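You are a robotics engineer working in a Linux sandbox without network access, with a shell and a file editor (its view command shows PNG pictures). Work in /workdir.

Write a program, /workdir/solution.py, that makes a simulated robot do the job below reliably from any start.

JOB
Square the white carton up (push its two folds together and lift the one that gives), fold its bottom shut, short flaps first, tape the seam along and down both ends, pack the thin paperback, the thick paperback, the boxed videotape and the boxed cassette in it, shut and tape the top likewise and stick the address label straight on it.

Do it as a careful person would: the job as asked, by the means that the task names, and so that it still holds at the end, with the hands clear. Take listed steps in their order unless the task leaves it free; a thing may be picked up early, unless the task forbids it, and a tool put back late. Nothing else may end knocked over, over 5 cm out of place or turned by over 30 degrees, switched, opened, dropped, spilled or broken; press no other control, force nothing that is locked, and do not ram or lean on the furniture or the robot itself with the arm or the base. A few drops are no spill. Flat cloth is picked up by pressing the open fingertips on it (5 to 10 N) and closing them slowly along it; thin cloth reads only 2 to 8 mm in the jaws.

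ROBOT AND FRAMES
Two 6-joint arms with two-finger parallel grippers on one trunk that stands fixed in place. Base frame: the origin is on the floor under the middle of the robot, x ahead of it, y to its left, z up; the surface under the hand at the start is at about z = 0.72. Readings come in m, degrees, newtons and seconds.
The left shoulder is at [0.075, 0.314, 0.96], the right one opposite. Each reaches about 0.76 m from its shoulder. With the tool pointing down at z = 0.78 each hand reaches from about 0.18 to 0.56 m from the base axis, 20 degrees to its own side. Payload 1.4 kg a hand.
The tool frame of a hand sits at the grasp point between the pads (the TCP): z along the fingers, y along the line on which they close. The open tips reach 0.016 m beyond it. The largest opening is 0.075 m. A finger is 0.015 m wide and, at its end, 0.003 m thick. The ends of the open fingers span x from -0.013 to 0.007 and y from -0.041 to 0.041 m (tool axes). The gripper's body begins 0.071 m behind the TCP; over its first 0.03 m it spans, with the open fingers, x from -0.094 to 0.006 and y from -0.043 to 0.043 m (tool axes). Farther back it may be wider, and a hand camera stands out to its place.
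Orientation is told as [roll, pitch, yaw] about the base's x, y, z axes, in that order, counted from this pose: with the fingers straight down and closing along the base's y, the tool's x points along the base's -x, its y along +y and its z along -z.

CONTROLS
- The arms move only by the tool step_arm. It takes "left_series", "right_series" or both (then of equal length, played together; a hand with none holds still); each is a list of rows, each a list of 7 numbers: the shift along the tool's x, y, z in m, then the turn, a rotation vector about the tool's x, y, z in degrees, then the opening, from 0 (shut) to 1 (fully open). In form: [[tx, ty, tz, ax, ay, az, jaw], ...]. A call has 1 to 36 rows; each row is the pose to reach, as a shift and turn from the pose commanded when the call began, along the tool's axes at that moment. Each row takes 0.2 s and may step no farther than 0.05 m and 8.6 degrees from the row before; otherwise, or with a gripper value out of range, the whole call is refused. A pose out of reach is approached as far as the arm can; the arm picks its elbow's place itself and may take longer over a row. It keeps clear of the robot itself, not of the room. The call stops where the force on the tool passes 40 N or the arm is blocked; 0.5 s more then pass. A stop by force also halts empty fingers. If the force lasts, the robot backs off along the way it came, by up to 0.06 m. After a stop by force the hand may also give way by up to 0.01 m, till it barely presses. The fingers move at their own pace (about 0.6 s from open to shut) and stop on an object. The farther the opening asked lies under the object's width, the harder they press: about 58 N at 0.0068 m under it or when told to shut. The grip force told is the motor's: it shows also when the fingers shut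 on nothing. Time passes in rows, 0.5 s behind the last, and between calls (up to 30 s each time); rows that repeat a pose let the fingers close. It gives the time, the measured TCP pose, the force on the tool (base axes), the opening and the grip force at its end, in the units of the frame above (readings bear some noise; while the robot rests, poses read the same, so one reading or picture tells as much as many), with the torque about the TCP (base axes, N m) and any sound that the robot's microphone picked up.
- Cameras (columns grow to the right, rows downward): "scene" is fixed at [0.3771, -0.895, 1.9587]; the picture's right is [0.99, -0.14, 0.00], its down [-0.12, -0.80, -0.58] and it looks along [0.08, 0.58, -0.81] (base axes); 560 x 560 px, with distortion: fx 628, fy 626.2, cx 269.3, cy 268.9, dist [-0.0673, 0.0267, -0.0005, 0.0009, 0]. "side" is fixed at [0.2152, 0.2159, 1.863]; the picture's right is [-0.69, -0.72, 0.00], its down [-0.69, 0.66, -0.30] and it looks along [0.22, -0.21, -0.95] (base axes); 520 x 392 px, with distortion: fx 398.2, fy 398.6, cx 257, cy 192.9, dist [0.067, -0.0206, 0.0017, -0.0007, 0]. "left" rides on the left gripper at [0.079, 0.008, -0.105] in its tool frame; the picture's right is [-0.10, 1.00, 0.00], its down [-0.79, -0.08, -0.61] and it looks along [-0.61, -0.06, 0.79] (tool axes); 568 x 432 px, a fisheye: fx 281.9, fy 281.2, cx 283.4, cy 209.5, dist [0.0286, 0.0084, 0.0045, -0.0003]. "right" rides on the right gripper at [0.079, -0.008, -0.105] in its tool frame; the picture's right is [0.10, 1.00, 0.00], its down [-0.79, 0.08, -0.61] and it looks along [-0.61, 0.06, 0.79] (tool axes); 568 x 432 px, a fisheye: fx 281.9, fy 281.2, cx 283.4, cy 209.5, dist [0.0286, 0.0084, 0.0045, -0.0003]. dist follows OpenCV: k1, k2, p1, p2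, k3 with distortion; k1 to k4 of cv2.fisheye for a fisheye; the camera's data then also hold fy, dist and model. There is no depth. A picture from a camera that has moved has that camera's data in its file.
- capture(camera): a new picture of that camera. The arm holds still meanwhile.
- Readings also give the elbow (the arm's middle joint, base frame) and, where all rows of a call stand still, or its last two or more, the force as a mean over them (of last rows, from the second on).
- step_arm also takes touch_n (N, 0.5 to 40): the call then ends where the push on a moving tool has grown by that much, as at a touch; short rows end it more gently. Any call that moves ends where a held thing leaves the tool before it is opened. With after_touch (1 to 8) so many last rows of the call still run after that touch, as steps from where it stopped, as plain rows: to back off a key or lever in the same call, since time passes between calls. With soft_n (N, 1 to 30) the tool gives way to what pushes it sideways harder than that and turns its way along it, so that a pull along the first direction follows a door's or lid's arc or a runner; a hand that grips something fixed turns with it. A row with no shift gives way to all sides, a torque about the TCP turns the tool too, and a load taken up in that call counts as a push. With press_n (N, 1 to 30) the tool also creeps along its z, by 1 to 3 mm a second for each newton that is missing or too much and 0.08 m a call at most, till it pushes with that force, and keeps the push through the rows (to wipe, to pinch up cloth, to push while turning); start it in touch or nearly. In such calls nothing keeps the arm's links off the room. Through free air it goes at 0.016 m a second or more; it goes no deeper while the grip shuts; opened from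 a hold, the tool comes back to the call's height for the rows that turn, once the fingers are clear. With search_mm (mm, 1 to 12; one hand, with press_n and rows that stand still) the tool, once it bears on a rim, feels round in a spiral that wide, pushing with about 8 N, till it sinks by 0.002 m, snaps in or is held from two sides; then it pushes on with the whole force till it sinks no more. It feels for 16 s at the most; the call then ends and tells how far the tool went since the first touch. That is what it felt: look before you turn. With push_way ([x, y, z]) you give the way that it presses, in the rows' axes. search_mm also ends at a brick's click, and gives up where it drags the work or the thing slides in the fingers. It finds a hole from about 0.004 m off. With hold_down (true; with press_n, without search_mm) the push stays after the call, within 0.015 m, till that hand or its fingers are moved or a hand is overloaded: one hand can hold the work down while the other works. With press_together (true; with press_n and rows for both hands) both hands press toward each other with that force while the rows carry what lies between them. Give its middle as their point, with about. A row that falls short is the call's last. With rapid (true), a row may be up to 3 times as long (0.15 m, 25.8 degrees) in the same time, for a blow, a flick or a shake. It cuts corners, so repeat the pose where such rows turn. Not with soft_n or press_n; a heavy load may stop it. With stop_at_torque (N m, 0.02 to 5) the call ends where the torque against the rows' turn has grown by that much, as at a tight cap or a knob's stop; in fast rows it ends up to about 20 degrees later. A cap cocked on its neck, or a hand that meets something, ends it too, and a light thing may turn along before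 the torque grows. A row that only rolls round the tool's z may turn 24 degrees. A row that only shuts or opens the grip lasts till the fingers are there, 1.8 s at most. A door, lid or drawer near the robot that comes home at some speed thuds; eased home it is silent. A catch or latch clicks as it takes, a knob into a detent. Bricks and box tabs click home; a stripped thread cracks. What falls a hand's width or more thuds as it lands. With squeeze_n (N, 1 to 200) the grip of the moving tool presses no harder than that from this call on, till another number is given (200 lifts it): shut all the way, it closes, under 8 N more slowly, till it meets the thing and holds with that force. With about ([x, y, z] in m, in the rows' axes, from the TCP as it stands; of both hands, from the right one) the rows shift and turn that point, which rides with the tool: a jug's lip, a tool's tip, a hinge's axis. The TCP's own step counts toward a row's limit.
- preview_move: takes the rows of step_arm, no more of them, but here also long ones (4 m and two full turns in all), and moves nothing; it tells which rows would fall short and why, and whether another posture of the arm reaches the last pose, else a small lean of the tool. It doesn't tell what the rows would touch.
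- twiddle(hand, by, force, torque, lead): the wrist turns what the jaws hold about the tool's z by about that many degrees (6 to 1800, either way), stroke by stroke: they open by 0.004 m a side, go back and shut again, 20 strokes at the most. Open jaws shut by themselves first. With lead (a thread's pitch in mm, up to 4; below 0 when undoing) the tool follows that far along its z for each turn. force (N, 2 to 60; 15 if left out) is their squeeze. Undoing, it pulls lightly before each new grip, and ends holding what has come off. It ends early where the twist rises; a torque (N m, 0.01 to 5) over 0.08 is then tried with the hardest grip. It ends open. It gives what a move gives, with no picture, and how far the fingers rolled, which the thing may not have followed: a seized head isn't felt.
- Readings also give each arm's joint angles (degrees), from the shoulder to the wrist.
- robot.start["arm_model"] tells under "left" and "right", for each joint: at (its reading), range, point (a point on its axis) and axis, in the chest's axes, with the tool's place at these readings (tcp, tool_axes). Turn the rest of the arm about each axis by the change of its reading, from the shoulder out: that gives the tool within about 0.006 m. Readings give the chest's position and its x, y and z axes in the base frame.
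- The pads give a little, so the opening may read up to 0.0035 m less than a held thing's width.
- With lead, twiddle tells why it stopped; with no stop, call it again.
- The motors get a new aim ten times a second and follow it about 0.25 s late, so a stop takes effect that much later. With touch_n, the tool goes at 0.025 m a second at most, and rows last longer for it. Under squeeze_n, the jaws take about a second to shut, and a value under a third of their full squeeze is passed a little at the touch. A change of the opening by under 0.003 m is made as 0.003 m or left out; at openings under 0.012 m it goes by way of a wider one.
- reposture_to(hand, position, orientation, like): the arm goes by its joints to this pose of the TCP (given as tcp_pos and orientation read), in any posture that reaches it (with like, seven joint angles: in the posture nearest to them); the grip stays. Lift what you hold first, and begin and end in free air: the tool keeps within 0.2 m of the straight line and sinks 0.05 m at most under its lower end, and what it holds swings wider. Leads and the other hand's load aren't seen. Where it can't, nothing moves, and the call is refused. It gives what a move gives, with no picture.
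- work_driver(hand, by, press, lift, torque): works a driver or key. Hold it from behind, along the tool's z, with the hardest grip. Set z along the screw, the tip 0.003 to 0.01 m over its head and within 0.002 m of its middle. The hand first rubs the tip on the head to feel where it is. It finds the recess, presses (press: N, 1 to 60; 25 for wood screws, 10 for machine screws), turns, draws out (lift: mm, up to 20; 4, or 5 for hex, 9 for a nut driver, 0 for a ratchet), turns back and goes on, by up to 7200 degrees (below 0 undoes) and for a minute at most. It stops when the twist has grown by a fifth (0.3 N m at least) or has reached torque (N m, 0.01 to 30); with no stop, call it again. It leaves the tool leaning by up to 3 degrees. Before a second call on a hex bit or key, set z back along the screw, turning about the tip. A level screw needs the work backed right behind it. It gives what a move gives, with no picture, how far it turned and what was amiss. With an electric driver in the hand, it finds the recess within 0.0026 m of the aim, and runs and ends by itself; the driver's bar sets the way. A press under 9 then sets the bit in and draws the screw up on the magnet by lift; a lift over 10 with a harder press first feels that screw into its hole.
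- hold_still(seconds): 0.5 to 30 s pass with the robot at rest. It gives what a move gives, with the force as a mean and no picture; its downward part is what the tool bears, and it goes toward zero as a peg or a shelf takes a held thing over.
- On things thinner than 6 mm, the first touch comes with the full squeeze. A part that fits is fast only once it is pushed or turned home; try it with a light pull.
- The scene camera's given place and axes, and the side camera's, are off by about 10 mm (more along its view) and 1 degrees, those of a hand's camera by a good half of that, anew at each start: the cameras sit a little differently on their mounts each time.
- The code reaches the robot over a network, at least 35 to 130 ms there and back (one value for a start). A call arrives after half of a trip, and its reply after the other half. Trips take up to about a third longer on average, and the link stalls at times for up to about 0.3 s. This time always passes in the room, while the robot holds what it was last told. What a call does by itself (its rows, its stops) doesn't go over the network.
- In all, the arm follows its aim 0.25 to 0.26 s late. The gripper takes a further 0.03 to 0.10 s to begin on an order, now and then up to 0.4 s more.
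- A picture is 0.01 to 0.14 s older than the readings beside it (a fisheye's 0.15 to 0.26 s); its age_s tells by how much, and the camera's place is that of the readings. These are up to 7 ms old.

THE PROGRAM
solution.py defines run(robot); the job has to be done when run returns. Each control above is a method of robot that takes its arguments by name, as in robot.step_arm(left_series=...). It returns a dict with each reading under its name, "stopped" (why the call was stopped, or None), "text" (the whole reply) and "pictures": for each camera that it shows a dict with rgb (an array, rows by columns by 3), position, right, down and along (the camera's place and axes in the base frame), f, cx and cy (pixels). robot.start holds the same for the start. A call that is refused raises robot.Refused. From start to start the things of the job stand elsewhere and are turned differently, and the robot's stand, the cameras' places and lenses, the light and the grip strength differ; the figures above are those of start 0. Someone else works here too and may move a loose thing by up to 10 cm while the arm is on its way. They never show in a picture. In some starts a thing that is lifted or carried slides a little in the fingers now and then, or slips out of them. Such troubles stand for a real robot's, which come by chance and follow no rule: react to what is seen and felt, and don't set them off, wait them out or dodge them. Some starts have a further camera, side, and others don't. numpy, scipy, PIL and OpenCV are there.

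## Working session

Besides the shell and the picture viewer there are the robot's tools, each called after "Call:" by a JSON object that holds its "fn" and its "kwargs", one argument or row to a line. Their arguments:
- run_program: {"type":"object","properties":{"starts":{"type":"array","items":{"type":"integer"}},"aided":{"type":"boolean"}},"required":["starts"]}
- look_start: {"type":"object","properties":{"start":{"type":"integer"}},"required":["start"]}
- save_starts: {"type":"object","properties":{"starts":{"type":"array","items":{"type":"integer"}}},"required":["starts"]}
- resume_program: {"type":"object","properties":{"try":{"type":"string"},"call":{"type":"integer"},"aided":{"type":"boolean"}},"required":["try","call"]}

Start 0 reads:
time: 0.0
left_tcp_pos: [0.2253, 0.4968, 1.017]
left_orientation: [0.5, 0.1, 0.6]
left_wrist_force: [-0.1, 0.2, -0.1]
left_wrist_torque: [-0.01, 0.0, 0.04]
left_width: 0.0749
left_grasp_force: 0.0
left_joint angles: [-43.1, 3.6, 0.0, 92.4, 83.7, 90.4, -42.5]
left_elbow: [0.0869, 0.325, 1.2231]
right_tcp_pos: [0.2665, -0.0647, 0.9948]
right_orientation: [0.2, -0.4, 0.4]
right_wrist_force: [-0.3, 0.4, -0.6]
right_wrist_torque: [0.01, 0.0, -0.02]
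right_width: 0.0749
right_grasp_force: 0.2
right_joint angles: [43.3, 15.6, 0.0, 83.3, 80.6, 90.2, 42.9]
right_elbow: [0.126, -0.2381, 1.2142]
chest position: [-0.0, 0.0001, 0.9599]
chest axes: [[1.0, -0.0004, 0.0], [0.0004, 1.0, 0.0], [0.0, 0.0, 1.0]]
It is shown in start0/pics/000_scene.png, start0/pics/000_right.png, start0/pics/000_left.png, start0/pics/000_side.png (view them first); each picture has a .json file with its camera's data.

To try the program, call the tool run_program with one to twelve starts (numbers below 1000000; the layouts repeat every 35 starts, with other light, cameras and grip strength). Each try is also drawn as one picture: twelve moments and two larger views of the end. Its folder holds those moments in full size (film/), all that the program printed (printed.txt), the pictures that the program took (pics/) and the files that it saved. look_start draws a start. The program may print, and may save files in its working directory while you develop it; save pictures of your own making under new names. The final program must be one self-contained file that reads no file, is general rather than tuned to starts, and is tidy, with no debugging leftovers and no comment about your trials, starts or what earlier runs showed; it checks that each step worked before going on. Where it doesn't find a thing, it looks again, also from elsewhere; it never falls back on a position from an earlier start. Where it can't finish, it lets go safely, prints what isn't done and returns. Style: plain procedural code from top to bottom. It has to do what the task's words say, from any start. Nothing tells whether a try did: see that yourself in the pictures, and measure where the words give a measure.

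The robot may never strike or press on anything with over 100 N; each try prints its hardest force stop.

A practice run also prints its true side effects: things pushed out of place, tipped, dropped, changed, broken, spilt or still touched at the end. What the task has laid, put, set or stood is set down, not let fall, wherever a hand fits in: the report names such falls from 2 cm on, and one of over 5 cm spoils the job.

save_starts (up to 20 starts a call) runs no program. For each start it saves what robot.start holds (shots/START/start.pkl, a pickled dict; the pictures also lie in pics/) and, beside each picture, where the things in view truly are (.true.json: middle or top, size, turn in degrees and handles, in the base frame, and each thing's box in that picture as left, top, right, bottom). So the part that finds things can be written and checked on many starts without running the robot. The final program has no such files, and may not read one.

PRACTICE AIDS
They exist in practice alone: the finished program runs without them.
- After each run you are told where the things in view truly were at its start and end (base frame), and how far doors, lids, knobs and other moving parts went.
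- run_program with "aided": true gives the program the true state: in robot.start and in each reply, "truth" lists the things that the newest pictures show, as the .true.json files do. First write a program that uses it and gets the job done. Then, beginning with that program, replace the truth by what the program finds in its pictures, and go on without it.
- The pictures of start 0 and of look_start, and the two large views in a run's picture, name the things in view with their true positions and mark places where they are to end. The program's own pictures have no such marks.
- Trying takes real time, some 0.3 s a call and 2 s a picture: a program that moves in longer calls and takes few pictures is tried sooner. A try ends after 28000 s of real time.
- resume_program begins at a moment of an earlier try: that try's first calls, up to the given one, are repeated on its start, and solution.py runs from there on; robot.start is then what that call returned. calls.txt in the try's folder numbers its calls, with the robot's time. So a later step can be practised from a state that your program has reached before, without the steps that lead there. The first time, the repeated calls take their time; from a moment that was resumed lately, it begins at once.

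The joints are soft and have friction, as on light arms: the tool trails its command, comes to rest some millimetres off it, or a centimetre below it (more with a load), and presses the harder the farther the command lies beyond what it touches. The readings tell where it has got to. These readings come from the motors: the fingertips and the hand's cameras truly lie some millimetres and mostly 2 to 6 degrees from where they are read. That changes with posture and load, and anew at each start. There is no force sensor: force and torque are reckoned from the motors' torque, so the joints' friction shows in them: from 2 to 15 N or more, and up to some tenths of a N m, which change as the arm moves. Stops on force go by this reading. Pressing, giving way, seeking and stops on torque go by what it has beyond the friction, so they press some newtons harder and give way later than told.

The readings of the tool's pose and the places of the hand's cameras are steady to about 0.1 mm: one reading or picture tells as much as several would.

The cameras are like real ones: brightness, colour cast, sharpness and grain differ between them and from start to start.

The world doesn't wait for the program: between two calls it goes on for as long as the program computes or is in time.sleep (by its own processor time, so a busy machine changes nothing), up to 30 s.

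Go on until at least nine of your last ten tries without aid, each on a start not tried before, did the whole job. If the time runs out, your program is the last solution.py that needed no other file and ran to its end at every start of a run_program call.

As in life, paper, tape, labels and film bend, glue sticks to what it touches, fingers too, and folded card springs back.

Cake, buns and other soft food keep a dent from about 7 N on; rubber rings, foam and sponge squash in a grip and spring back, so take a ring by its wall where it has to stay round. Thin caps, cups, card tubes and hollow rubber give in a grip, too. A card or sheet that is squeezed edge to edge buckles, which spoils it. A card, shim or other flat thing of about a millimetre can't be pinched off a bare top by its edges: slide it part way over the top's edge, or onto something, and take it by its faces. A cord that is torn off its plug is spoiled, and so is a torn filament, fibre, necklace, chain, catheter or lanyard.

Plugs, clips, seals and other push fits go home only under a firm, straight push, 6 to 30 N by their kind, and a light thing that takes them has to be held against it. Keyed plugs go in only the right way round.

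```bash
cd /workdir; ls -laR . | head -50; cat start0/pics/*.json; nproc; free -g; python3 --version
```

```text
.:
total 16
drwxr-xr-x  4 agent agent 4096 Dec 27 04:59 .
drwxr-xr-x 22 root  root  4096 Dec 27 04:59 ..
drwxr-xr-x  2 agent agent 4096 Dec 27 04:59 pics
drwxr-xr-x  3 agent agent 4096 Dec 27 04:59 start0

./pics:
total 8
drwxr-xr-x 2 agent agent 4096 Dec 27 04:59 .
drwxr-xr-x 4 agent agent 4096 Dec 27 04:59 ..

./start0:
total 12
drwxr-xr-x 3 agent agent 4096 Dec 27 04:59 .
drwxr-xr-x 4 agent agent 4096 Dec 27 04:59 ..
drwxr-xr-x 2 agent agent 4096 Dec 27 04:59 pics

./start0/pics:
total 1680
drwxr-xr-x 2 agent agent   4096 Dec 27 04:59 .
drwxr-xr-x 3 agent agent   4096 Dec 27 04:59 ..
-rw-r--r-- 1 agent agent    273 Jan  1  1970 000_left.json
-rw-r--r-- 1 agent agent 360453 Jan  1  1970 000_left.png
-rw-r--r-- 1 agent agent    274 Jan  1  1970 000_right.json
-rw-r--r-- 1 agent agent 412714 Jan  1  1970 000_right.png
-rw-r--r-- 1 agent agent    275 Jan  1  1970 000_scene.json
-rw-r--r-- 1 agent agent 557311 Jan  1  1970 000_scene.png
-rw-r--r-- 1 agent agent    276 Jan  1  1970 000_side.json
-rw-r--r-- 1 agent agent 354577 Jan  1  1970 000_side.png
{"position": [0.1467, 0.503, 1.1219], "right": [0.0857, 0.9963, 0.0081], "down": [0.7888, -0.0729, 0.6102], "along": [0.6086, -0.046, -0.7921], "f": 281.9, "cx": 283.4, "cy": 209.5, "fy": 281.2, "dist": [0.0286, 0.0084, 0.0045, -0.0003], "model": "fisheye", "age_s": 0.224}{"position": [0.1864, -0.0736, 1.0988], "right": [-0.1065, 0.9944, 0.0018], "down": [0.7816, 0.0826, 0.6183], "along": [0.6146, 0.0672, -0.786], "f": 281.9, "cx": 283.4, "cy": 209.5, "fy": 281.2, "dist": [0.0286, 0.0084, 0.0045, -0.0003], "model": "fisheye", "age_s": 0.235}{"position": [0.3771, -0.895, 1.9587], "right": [0.9896, -0.1442, 0.0], "down":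 [-0.117, -0.803, -0.5845], "along": [0.0843, 0.5783, -0.8114], "f": 628.0, "cx": 269.3, "cy": 268.9, "fy": 626.2, "dist": [-0.0673, 0.0267, -0.0005, 0.0009, 0], "model": "radial", "age_s": 0.045}{"position": [0.2152, 0.2159, 1.863], "right": [-0.6903, -0.7235, 0.0], "down": [-0.6898, 0.6582, -0.3017], "along": [0.2183, -0.2083, -0.9534], "f": 398.2, "cx": 257.0, "cy": 192.9, "fy": 398.6, "dist": [0.067, -0.0206, 0.0017, -0.0007, 0], "model": "radial", "age_s": 0.029}2
               total        used        free      shared  buff/cache   available
Mem:               3           0           3           0           0           3
Swap:              0           0           0
Python 3.13.15
```

View /workdir/start0/pics/000_scene.png

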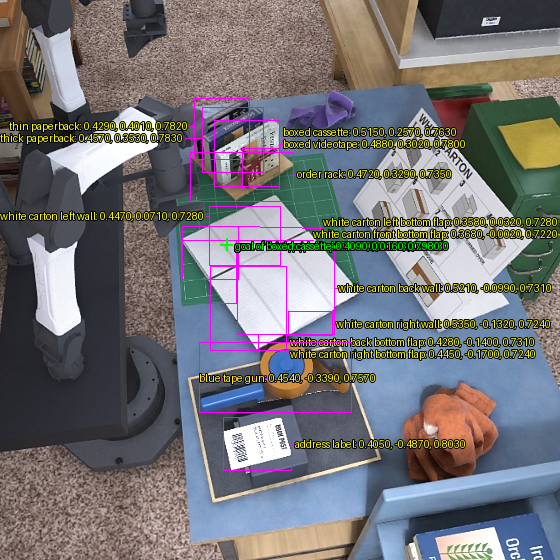

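View /workdir/start0/pics/000_right.png

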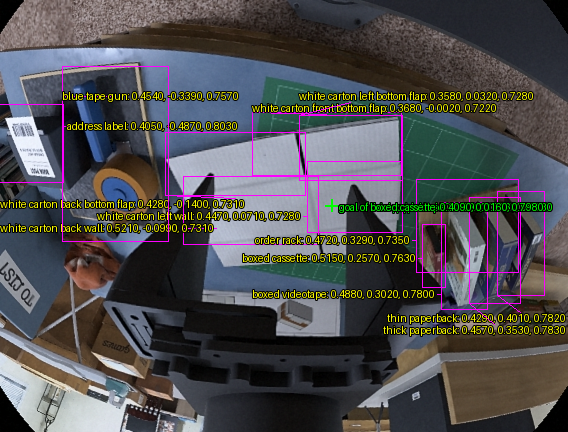

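View /workdir/start0/pics/000_left.png

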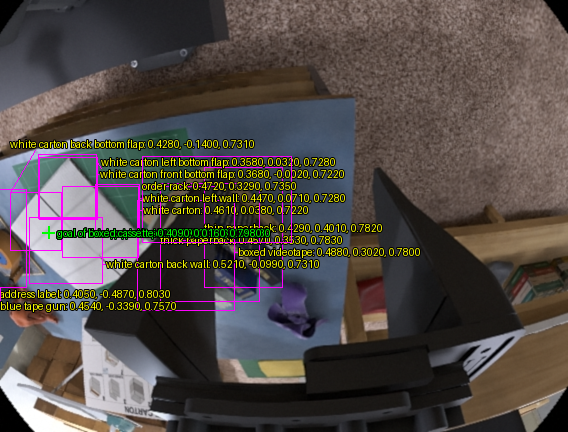

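View /workdir/start0/pics/000_side.png

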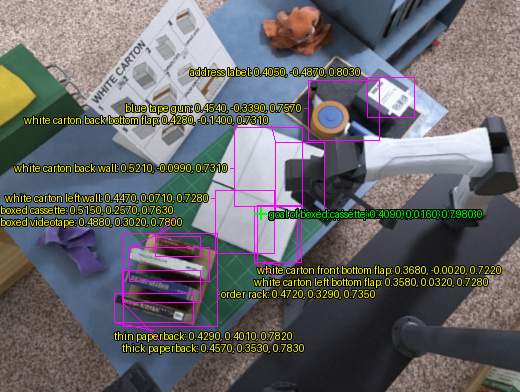

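Call:
{"fn": "save_starts", "kwargs": {
  "starts": [0,1,2,3,4,5,6,7,8,9,10,11,12,13,14,15,16,17,18,19]
}}

```text
shots/0: start.pkl, pics/000_scene.true.json, pics/000_right.true.json, pics/000_left.true.json, pics/000_side.true.json
shots/1: start.pkl, pics/000_scene.true.json, pics/000_right.true.json, pics/000_left.true.json, pics/000_side.true.json
shots/2: start.pkl, pics/000_scene.true.json, pics/000_right.true.json, pics/000_left.true.json, pics/000_side.true.json
shots/3: start.pkl, pics/000_scene.true.json, pics/000_right.true.json, pics/000_left.true.json, pics/000_side.true.json
shots/4: start.pkl, pics/000_scene.true.json, pics/000_right.true.json, pics/000_left.true.json, pics/000_side.true.json
shots/5: start.pkl, pics/000_scene.true.json, pics/000_right.true.json, pics/000_left.true.json, pics/000_side.true.json
shots/6: start.pkl, pics/000_scene.true.json, pics/000_right.true.json, pics/000_left.true.json, pics/000_side.true.json
shots/7: start.pkl, pics/000_scene.true.json, pics/000_right.true.json, pics/000_left.true.json, pics/000_side.true.json
shots/8: start.pkl, pics/000_scene.true.json, pics/000_right.true.json, pics/000_left.true.json, pics/000_side.true.json
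shots/9: start.pkl, pics/000_scene.true.json, pics/000_right.true.json, pics/000_left.true.json, pics/000_side.true.json
shots/10: start.pkl, pics/000_scene.true.json, pics/000_right.true.json, pics/000_left.true.json, pics/000_side.true.json
shots/11: start.pkl, pics/000_scene.true.json, pics/000_right.true.json, pics/000_left.true.json, pics/000_side.true.json
shots/12: start.pkl, pics/000_scene.true.json, pics/000_right.true.json, pics/000_left.true.json, pics/000_side.true.json
shots/13: start.pkl, pics/000_scene.true.json, pics/000_right.true.json, pics/000_left.true.json, pics/000_side.true.json
shots/14: start.pkl, pics/000_scene.true.json, pics/000_right.true.json, pics/000_left.true.json, pics/000_side.true.json
shots/15: start.pkl, pics/000_scene.true.json, pics/000_right.true.json, pics/000_left.true.json, pics/000_side.true.json
shots/16: start.pkl, pics/000_scene.true.json, pics/000_right.true.json, pics/000_left.true.json, pics/000_side.true.json
shots/17: start.pkl, pics/000_scene.true.json, pics/000_right.true.json, pics/000_left.true.json, pics/000_side.true.json
shots/18: start.pkl, pics/000_scene.true.json, pics/000_right.true.json, pics/000_left.true.json, pics/000_side.true.json
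shots/19: start.pkl, pics/000_scene.true.json, pics/000_right.true.json, pics/000_left.true.json, pics/000_side.true.json
```

Call:
{"fn": "save_starts", "kwargs": {
  "starts": [20,21,22,23,24,25,26,27,28,29,30,31,32,33,34,35,36,37,38,39]
}}

```text
shots/20: start.pkl, pics/000_scene.true.json, pics/000_right.true.json, pics/000_left.true.json, pics/000_side.true.json
shots/21: start.pkl, pics/000_scene.true.json, pics/000_right.true.json, pics/000_left.true.json, pics/000_side.true.json
shots/22: start.pkl, pics/000_scene.true.json, pics/000_right.true.json, pics/000_left.true.json, pics/000_side.true.json
shots/23: start.pkl, pics/000_scene.true.json, pics/000_right.true.json, pics/000_left.true.json, pics/000_side.true.json
shots/24: start.pkl, pics/000_scene.true.json, pics/000_right.true.json, pics/000_left.true.json, pics/000_side.true.json
shots/25: start.pkl, pics/000_scene.true.json, pics/000_right.true.json, pics/000_left.true.json, pics/000_side.true.json
shots/26: start.pkl, pics/000_scene.true.json, pics/000_right.true.json, pics/000_left.true.json, pics/000_side.true.json
shots/27: start.pkl, pics/000_scene.true.json, pics/000_right.true.json, pics/000_left.true.json, pics/000_side.true.json
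shots/28: start.pkl, pics/000_scene.true.json, pics/000_right.true.json, pics/000_left.true.json, pics/000_side.true.json
shots/29: start.pkl, pics/000_scene.true.json, pics/000_right.true.json, pics/000_left.true.json, pics/000_side.true.json
shots/30: start.pkl, pics/000_scene.true.json, pics/000_right.true.json, pics/000_left.true.json, pics/000_side.true.json
shots/31: start.pkl, pics/000_scene.true.json, pics/000_right.true.json, pics/000_left.true.json, pics/000_side.true.json
shots/32: start.pkl, pics/000_scene.true.json, pics/000_right.true.json, pics/000_left.true.json, pics/000_side.true.json
shots/33: start.pkl, pics/000_scene.true.json, pics/000_right.true.json, pics/000_left.true.json, pics/000_side.true.json
shots/34: start.pkl, pics/000_scene.true.json, pics/000_right.true.json, pics/000_left.true.json, pics/000_side.true.json
shots/35: start.pkl, pics/000_scene.true.json, pics/000_right.true.json, pics/000_left.true.json, pics/000_side.true.json
shots/36: start.pkl, pics/000_scene.true.json, pics/000_right.true.json, pics/000_left.true.json, pics/000_side.true.json
shots/37: start.pkl, pics/000_scene.true.json, pics/000_right.true.json, pics/000_left.true.json, pics/000_side.true.json
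shots/38: start.pkl, pics/000_scene.true.json, pics/000_right.true.json, pics/000_left.true.json, pics/000_side.true.json
shots/39: start.pkl, pics/000_scene.true.json, pics/000_right.true.json, pics/000_left.true.json, pics/000_side.true.json
```

```bash
cd /workdir; ls shots/0 shots/0/pics; cat shots/0/pics/000_scene.true.json; echo; python3 -c "
import pickle
d=pickle.load(open('shots/0/start.pkl','rb'))
for k,v in d.items():
    if k=='pictures':
        for c,p in v.items(): print(c,{a:(b if a!='rgb' else b.shape) for a,b in p.items()})
    else: print(k,':',v)
"; pip list 2>/dev/null
```

```text
shots/0:
pics
start.pkl

shots/0/pics:
000_left.json
000_left.png
000_left.true.json
000_right.json
000_right.png
000_right.true.json
000_scene.json
000_scene.png
000_scene.true.json
000_side.json
000_side.png
000_side.true.json
{"time_s": 0.0, "things": [{"name": "white carton", "centre": [0.461, 0.038, 0.722], "size": [0.22, 0.126, 0.004], "yaw": -67.0, "tilt": 0, "foot_top_z": [0.72, 0.723]}, {"name": "thin paperback", "centre": [0.429, 0.401, 0.782], "size": [0.108, 0.176, 0.02], "yaw": -59.0, "tilt": 90, "foot_top_z": [0.728, 0.836], "box": [194, 98, 249, 159]}, {"name": "white carton inside", "top": [0.409, 0.016, 0.798], "size": [0.208, 0.138], "yaw": -67.0}, {"name": "thick paperback", "centre": [0.457, 0.353, 0.783], "size": [0.11, 0.178, 0.03], "yaw": -59.0, "tilt": 90, "foot_top_z": [0.728, 0.838], "box": [202, 107, 263, 172]}, {"name": "boxed videotape", "centre": [0.488, 0.302, 0.78], "size": [0.105, 0.19, 0.027], "yaw": -59.0, "tilt": 90, "foot_top_z": [0.728, 0.833], "box": [214, 120, 279, 186]}, {"name": "boxed cassette", "centre": [0.515, 0.257, 0.763], "size": [0.07, 0.109, 0.017], "yaw": -59.0, "tilt": 90, "foot_top_z": [0.728, 0.798], "box": [242, 148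, 279, 189]}, {"name": "address label", "centre": [0.405, -0.487, 0.803], "size": [0.076, 0.114, 0.0], "yaw": -84.0, "tilt": 0, "foot_top_z": [0.802, 0.804], "box": [223, 417, 291, 470]}, {"name": "white carton front bottom flap", "centre": [0.368, -0.002, 0.722], "handles": [[0.327, 0.019, 0.722]], "moves": "turns", "axis": [-0.4, 0.92, 0.0], "pivot": [0.403, 0.013, 0.722], "now": 0.0, "shut_open": [90.0, 0.0], "box": [181, 240, 236, 303]}, {"name": "white carton left bottom flap", "centre": [0.358, 0.032, 0.728], "handles": [[0.34, -0.002, 0.729]], "moves": "turns", "axis": [0.4, -0.92, 0.03], "pivot": [0.393, 0.047, 0.728], "now": 0.0, "shut_open": [90.0, 0.0], "box": [182, 226, 238, 279]}, {"name": "white carton back bottom flap", "centre": [0.428, -0.14, 0.731], "handles": [[0.415, -0.184, 0.731]], "moves": "turns", "axis": [0.4, -0.92, 0.0], "pivot": [0.463, -0.124, 0.731], "now": 0.0, "shut_open": [90.0, 0.0], "box": [210, 266, 286, 350]}, {"name": "white carton right bottom flap", "centre": [0.445, -0.17, 0.724], "handles": [[0.408, -0.16, 0.724]], "moves": "turns", "axis": [-0.4, 0.92, -0.03], "pivot": [0.48, -0.155, 0.724], "now": -0.0, "shut_open": [90.0, 0.0], "box": [258, 334, 286, 350]}, {"name": "white carton left wall", "centre": [0.447, 0.071, 0.728], "moves": "turns", "axis": [-0.92, -0.4, 0.0], "pivot": [0.477, 0.002, 0.729], "now": 2.0, "shut_open": [90.0, 0.0], "box": [209, 206, 280, 265]}, {"name": "white carton back wall", "centre": [0.521, -0.099, 0.731], "moves": "turns", "axis": [-0.92, -0.4, 0.0], "pivot": [0.564, -0.2, 0.729], "now": 178.0, "shut_open": [90.0, 0.0], "box": [237, 243, 334, 334]}, {"name": "white carton right wall", "centre": [0.535, -0.132, 0.724], "moves": "turns", "axis": [-0.92, -0.4, 0.0], "pivot": [0.505, -0.063, 0.723], "now":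 2.0, "shut_open": [90.0, 0.0], "box": [288, 311, 332, 335]}, {"name": "blue tape gun", "centre": [0.454, -0.339, 0.757], "size": [0.307, 0.125, 0.058], "yaw": 8.0, "tilt": 0, "foot_top_z": [0.728, 0.786], "handles": [[0.364, -0.369, 0.757]], "box": [199, 342, 351, 412]}, {"name": "order rack", "centre": [0.472, 0.329, 0.735], "size": [0.205, 0.2, 0.03], "yaw": -59.0, "tilt": 0, "foot_top_z": [0.72, 0.75], "box": [190, 152, 293, 201]}]}
stopped : None
text : time: 0.0
left_tcp_pos: [0.2253, 0.4968, 1.017]
left_orientation: [0.5, 0.1, 0.6]
left_wrist_force: [-0.1, 0.2, -0.1]
left_wrist_torque: [-0.01, 0.0, 0.04]
left_width: 0.0749
left_grasp_force: 0.0
left_joint angles: [-43.1, 3.6, 0.0, 92.4, 83.7, 90.4, -42.5]
left_elbow: [0.0869, 0.325, 1.2231]
right_tcp_pos: [0.2665, -0.0647, 0.9948]
right_orientation: [0.2, -0.4, 0.4]
right_wrist_force: [-0.3, 0.4, -0.6]
right_wrist_torque: [0.01, 0.0, -0.02]
right_width: 0.0749
right_grasp_force: 0.2
right_joint angles: [43.3, 15.6, 0.0, 83.3, 80.6, 90.2, 42.9]
right_elbow: [0.126, -0.2381, 1.2142]
chest position: [-0.0, 0.0001, 0.9599]
chest axes: [[1.0, -0.0004, 0.0], [0.0004, 1.0, 0.0], [0.0, 0.0, 1.0]]
time : 0.0
left_tcp_pos : [0.2253, 0.4968, 1.017]
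left_orientation : [0.5, 0.1, 0.6]
left_wrist_force : [-0.1, 0.2, -0.1]
left_wrist_torque : [-0.01, 0.0, 0.04]
left_width : 0.0749
left_grasp_force : 0.0
left_joint angles : [-43.1, 3.6, 0.0, 92.4, 83.7, 90.4, -42.5]
left_elbow : [0.0869, 0.325, 1.2231]
right_tcp_pos : [0.2665, -0.0647, 0.9948]
right_orientation : [0.2, -0.4, 0.4]
right_wrist_force : [-0.3, 0.4, -0.6]
right_wrist_torque : [0.01, 0.0, -0.02]
right_width : 0.0749
right_grasp_force : 0.2
right_joint angles : [43.3, 15.6, 0.0, 83.3, 80.6, 90.2, 42.9]
right_elbow : [0.126, -0.2381, 1.2142]
chest position : [-0.0, 0.0001, 0.9599]
chest axes : [[1.0, -0.0004, 0.0], [0.0004, 1.0, 0.0], [0.0, 0.0, 1.0]]
scene {'position': array([ 0.3771, -0.895 ,  1.9587]), 'right': array([ 0.9896, -0.1442,  0.    ]), 'down': array([-0.117 , -0.803 , -0.5845]), 'along': array([ 0.0843,  0.5783, -0.8114]), 'f': 628.0, 'cx': 269.3, 'cy': 268.9, 'fy': 626.2, 'dist': array([-0.0673,  0.0267, -0.0005,  0.0009,  0.    ]), 'model': 'radial', 'age_s': 0.045, 'rgb': (560, 560, 3)}
right {'position': array([ 0.1864, -0.0736,  1.0988]), 'right': array([-0.1065,  0.9944,  0.0018]), 'down': array([0.7816, 0.0826, 0.6183]), 'along': array([ 0.6146,  0.0672, -0.786 ]), 'f': 281.9, 'cx': 283.4, 'cy': 209.5, 'fy': 281.2, 'dist': array([ 0.0286,  0.0084,  0.0045, -0.0003]), 'model': 'fisheye', 'age_s': 0.235, 'rgb': (432, 568, 3)}
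left {'position': array([0.1467, 0.503 , 1.1219]), 'right': array([0.0857, 0.9963, 0.0081]), 'down': array([ 0.7888, -0.0729,  0.6102]), 'along': array([ 0.6086, -0.046 , -0.7921]), 'f': 281.9, 'cx': 283.4, 'cy': 209.5, 'fy': 281.2, 'dist': array([ 0.0286,  0.0084,  0.0045, -0.0003]), 'model': 'fisheye', 'age_s': 0.224, 'rgb': (432, 568, 3)}
side {'position': array([0.2152, 0.2159, 1.863 ]), 'right': array([-0.6903, -0.7235,  0.    ]), 'down': array([-0.6898,  0.6582, -0.3017]), 'along': array([ 0.2183, -0.2083, -0.9534]), 'f': 398.2, 'cx': 257.0, 'cy': 192.9, 'fy': 398.6, 'dist': array([ 0.067 , -0.0206,  0.0017, -0.0007,  0.    ]), 'model': 'radial', 'age_s': 0.029, 'rgb': (392, 520, 3)}
arm_model : {'left': {'at': [-43.11, 3.6, 0.0, 92.45, 83.7, 90.42, -42.47], 'range': [[-148.0, 173.0], [-88.0, 118.0], [0.0, 0.0], [2.0, 175.0], [-88.0, 88.0], [2.0, 178.0], [-118.0, 118.0]], 'point': [[0.06, 0.3, -0.0409], [0.0746, 0.3136, 0.0], [0.0746, 0.3136, 0.0], [0.0867, 0.325, 0.2635], [0.2692, 0.4958, 0.2973], [0.2983, 0.523, 0.2235], [0.2694, 0.4963, 0.188]], 'axis': [[0.0, 0.0, -1.0], [-0.6833, 0.7301, 0.0], [0.0, 0.0, 0.0], [-0.6833, 0.7301, 0.0], [-0.6833, 0.7301, 0.0], [0.7301, 0.6833, 0.0044], [0.0019, -0.0084, 1.0]], 'slides': [False, False, False, False, False, False, False], 'tcp': [0.2251, 0.4969, 0.0571], 'tool_axes': [[-0.9999, -0.0111, 0.0018], [-0.0111, 0.9999, 0.0084], [-0.0019, 0.0084, -1.0]]}, 'right': {'at': [43.33, 15.62, 0.0, 83.34, 80.63, 90.17, 42.86], 'range': [[-148.0, 173.0], [-88.0, 118.0], [0.0, 0.0], [2.0, 175.0], [-88.0, 88.0], [2.0, 178.0], [-118.0, 118.0]], 'point': [[0.06, -0.3, -0.0409], [0.0745, -0.2863, 0.0], [0.0745, -0.2863, 0.0], [0.1262, -0.2375, 0.2543], [0.3091, -0.065, 0.2754], [0.3382, -0.0376, 0.2017], [0.3097, -0.0646, 0.1661]], 'axis':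 [[0.0, 0.0, 1.0], [-0.6862, 0.7274, 0.0], [0.0, 0.0, 0.0], [-0.6862, 0.7274, 0.0], [-0.6862, 0.7274, 0.0], [-0.7274, -0.6862, -0.0073], [0.0073, 0.0029, -1.0]], 'slides': [False, False, False, False, False, False, False], 'tcp': [0.2667, -0.0645, 0.0348], 'tool_axes': [[-0.9999, -0.0081, -0.0073], [-0.0081, 1.0, 0.0028], [0.0073, 0.0029, -1.0]]}}
```

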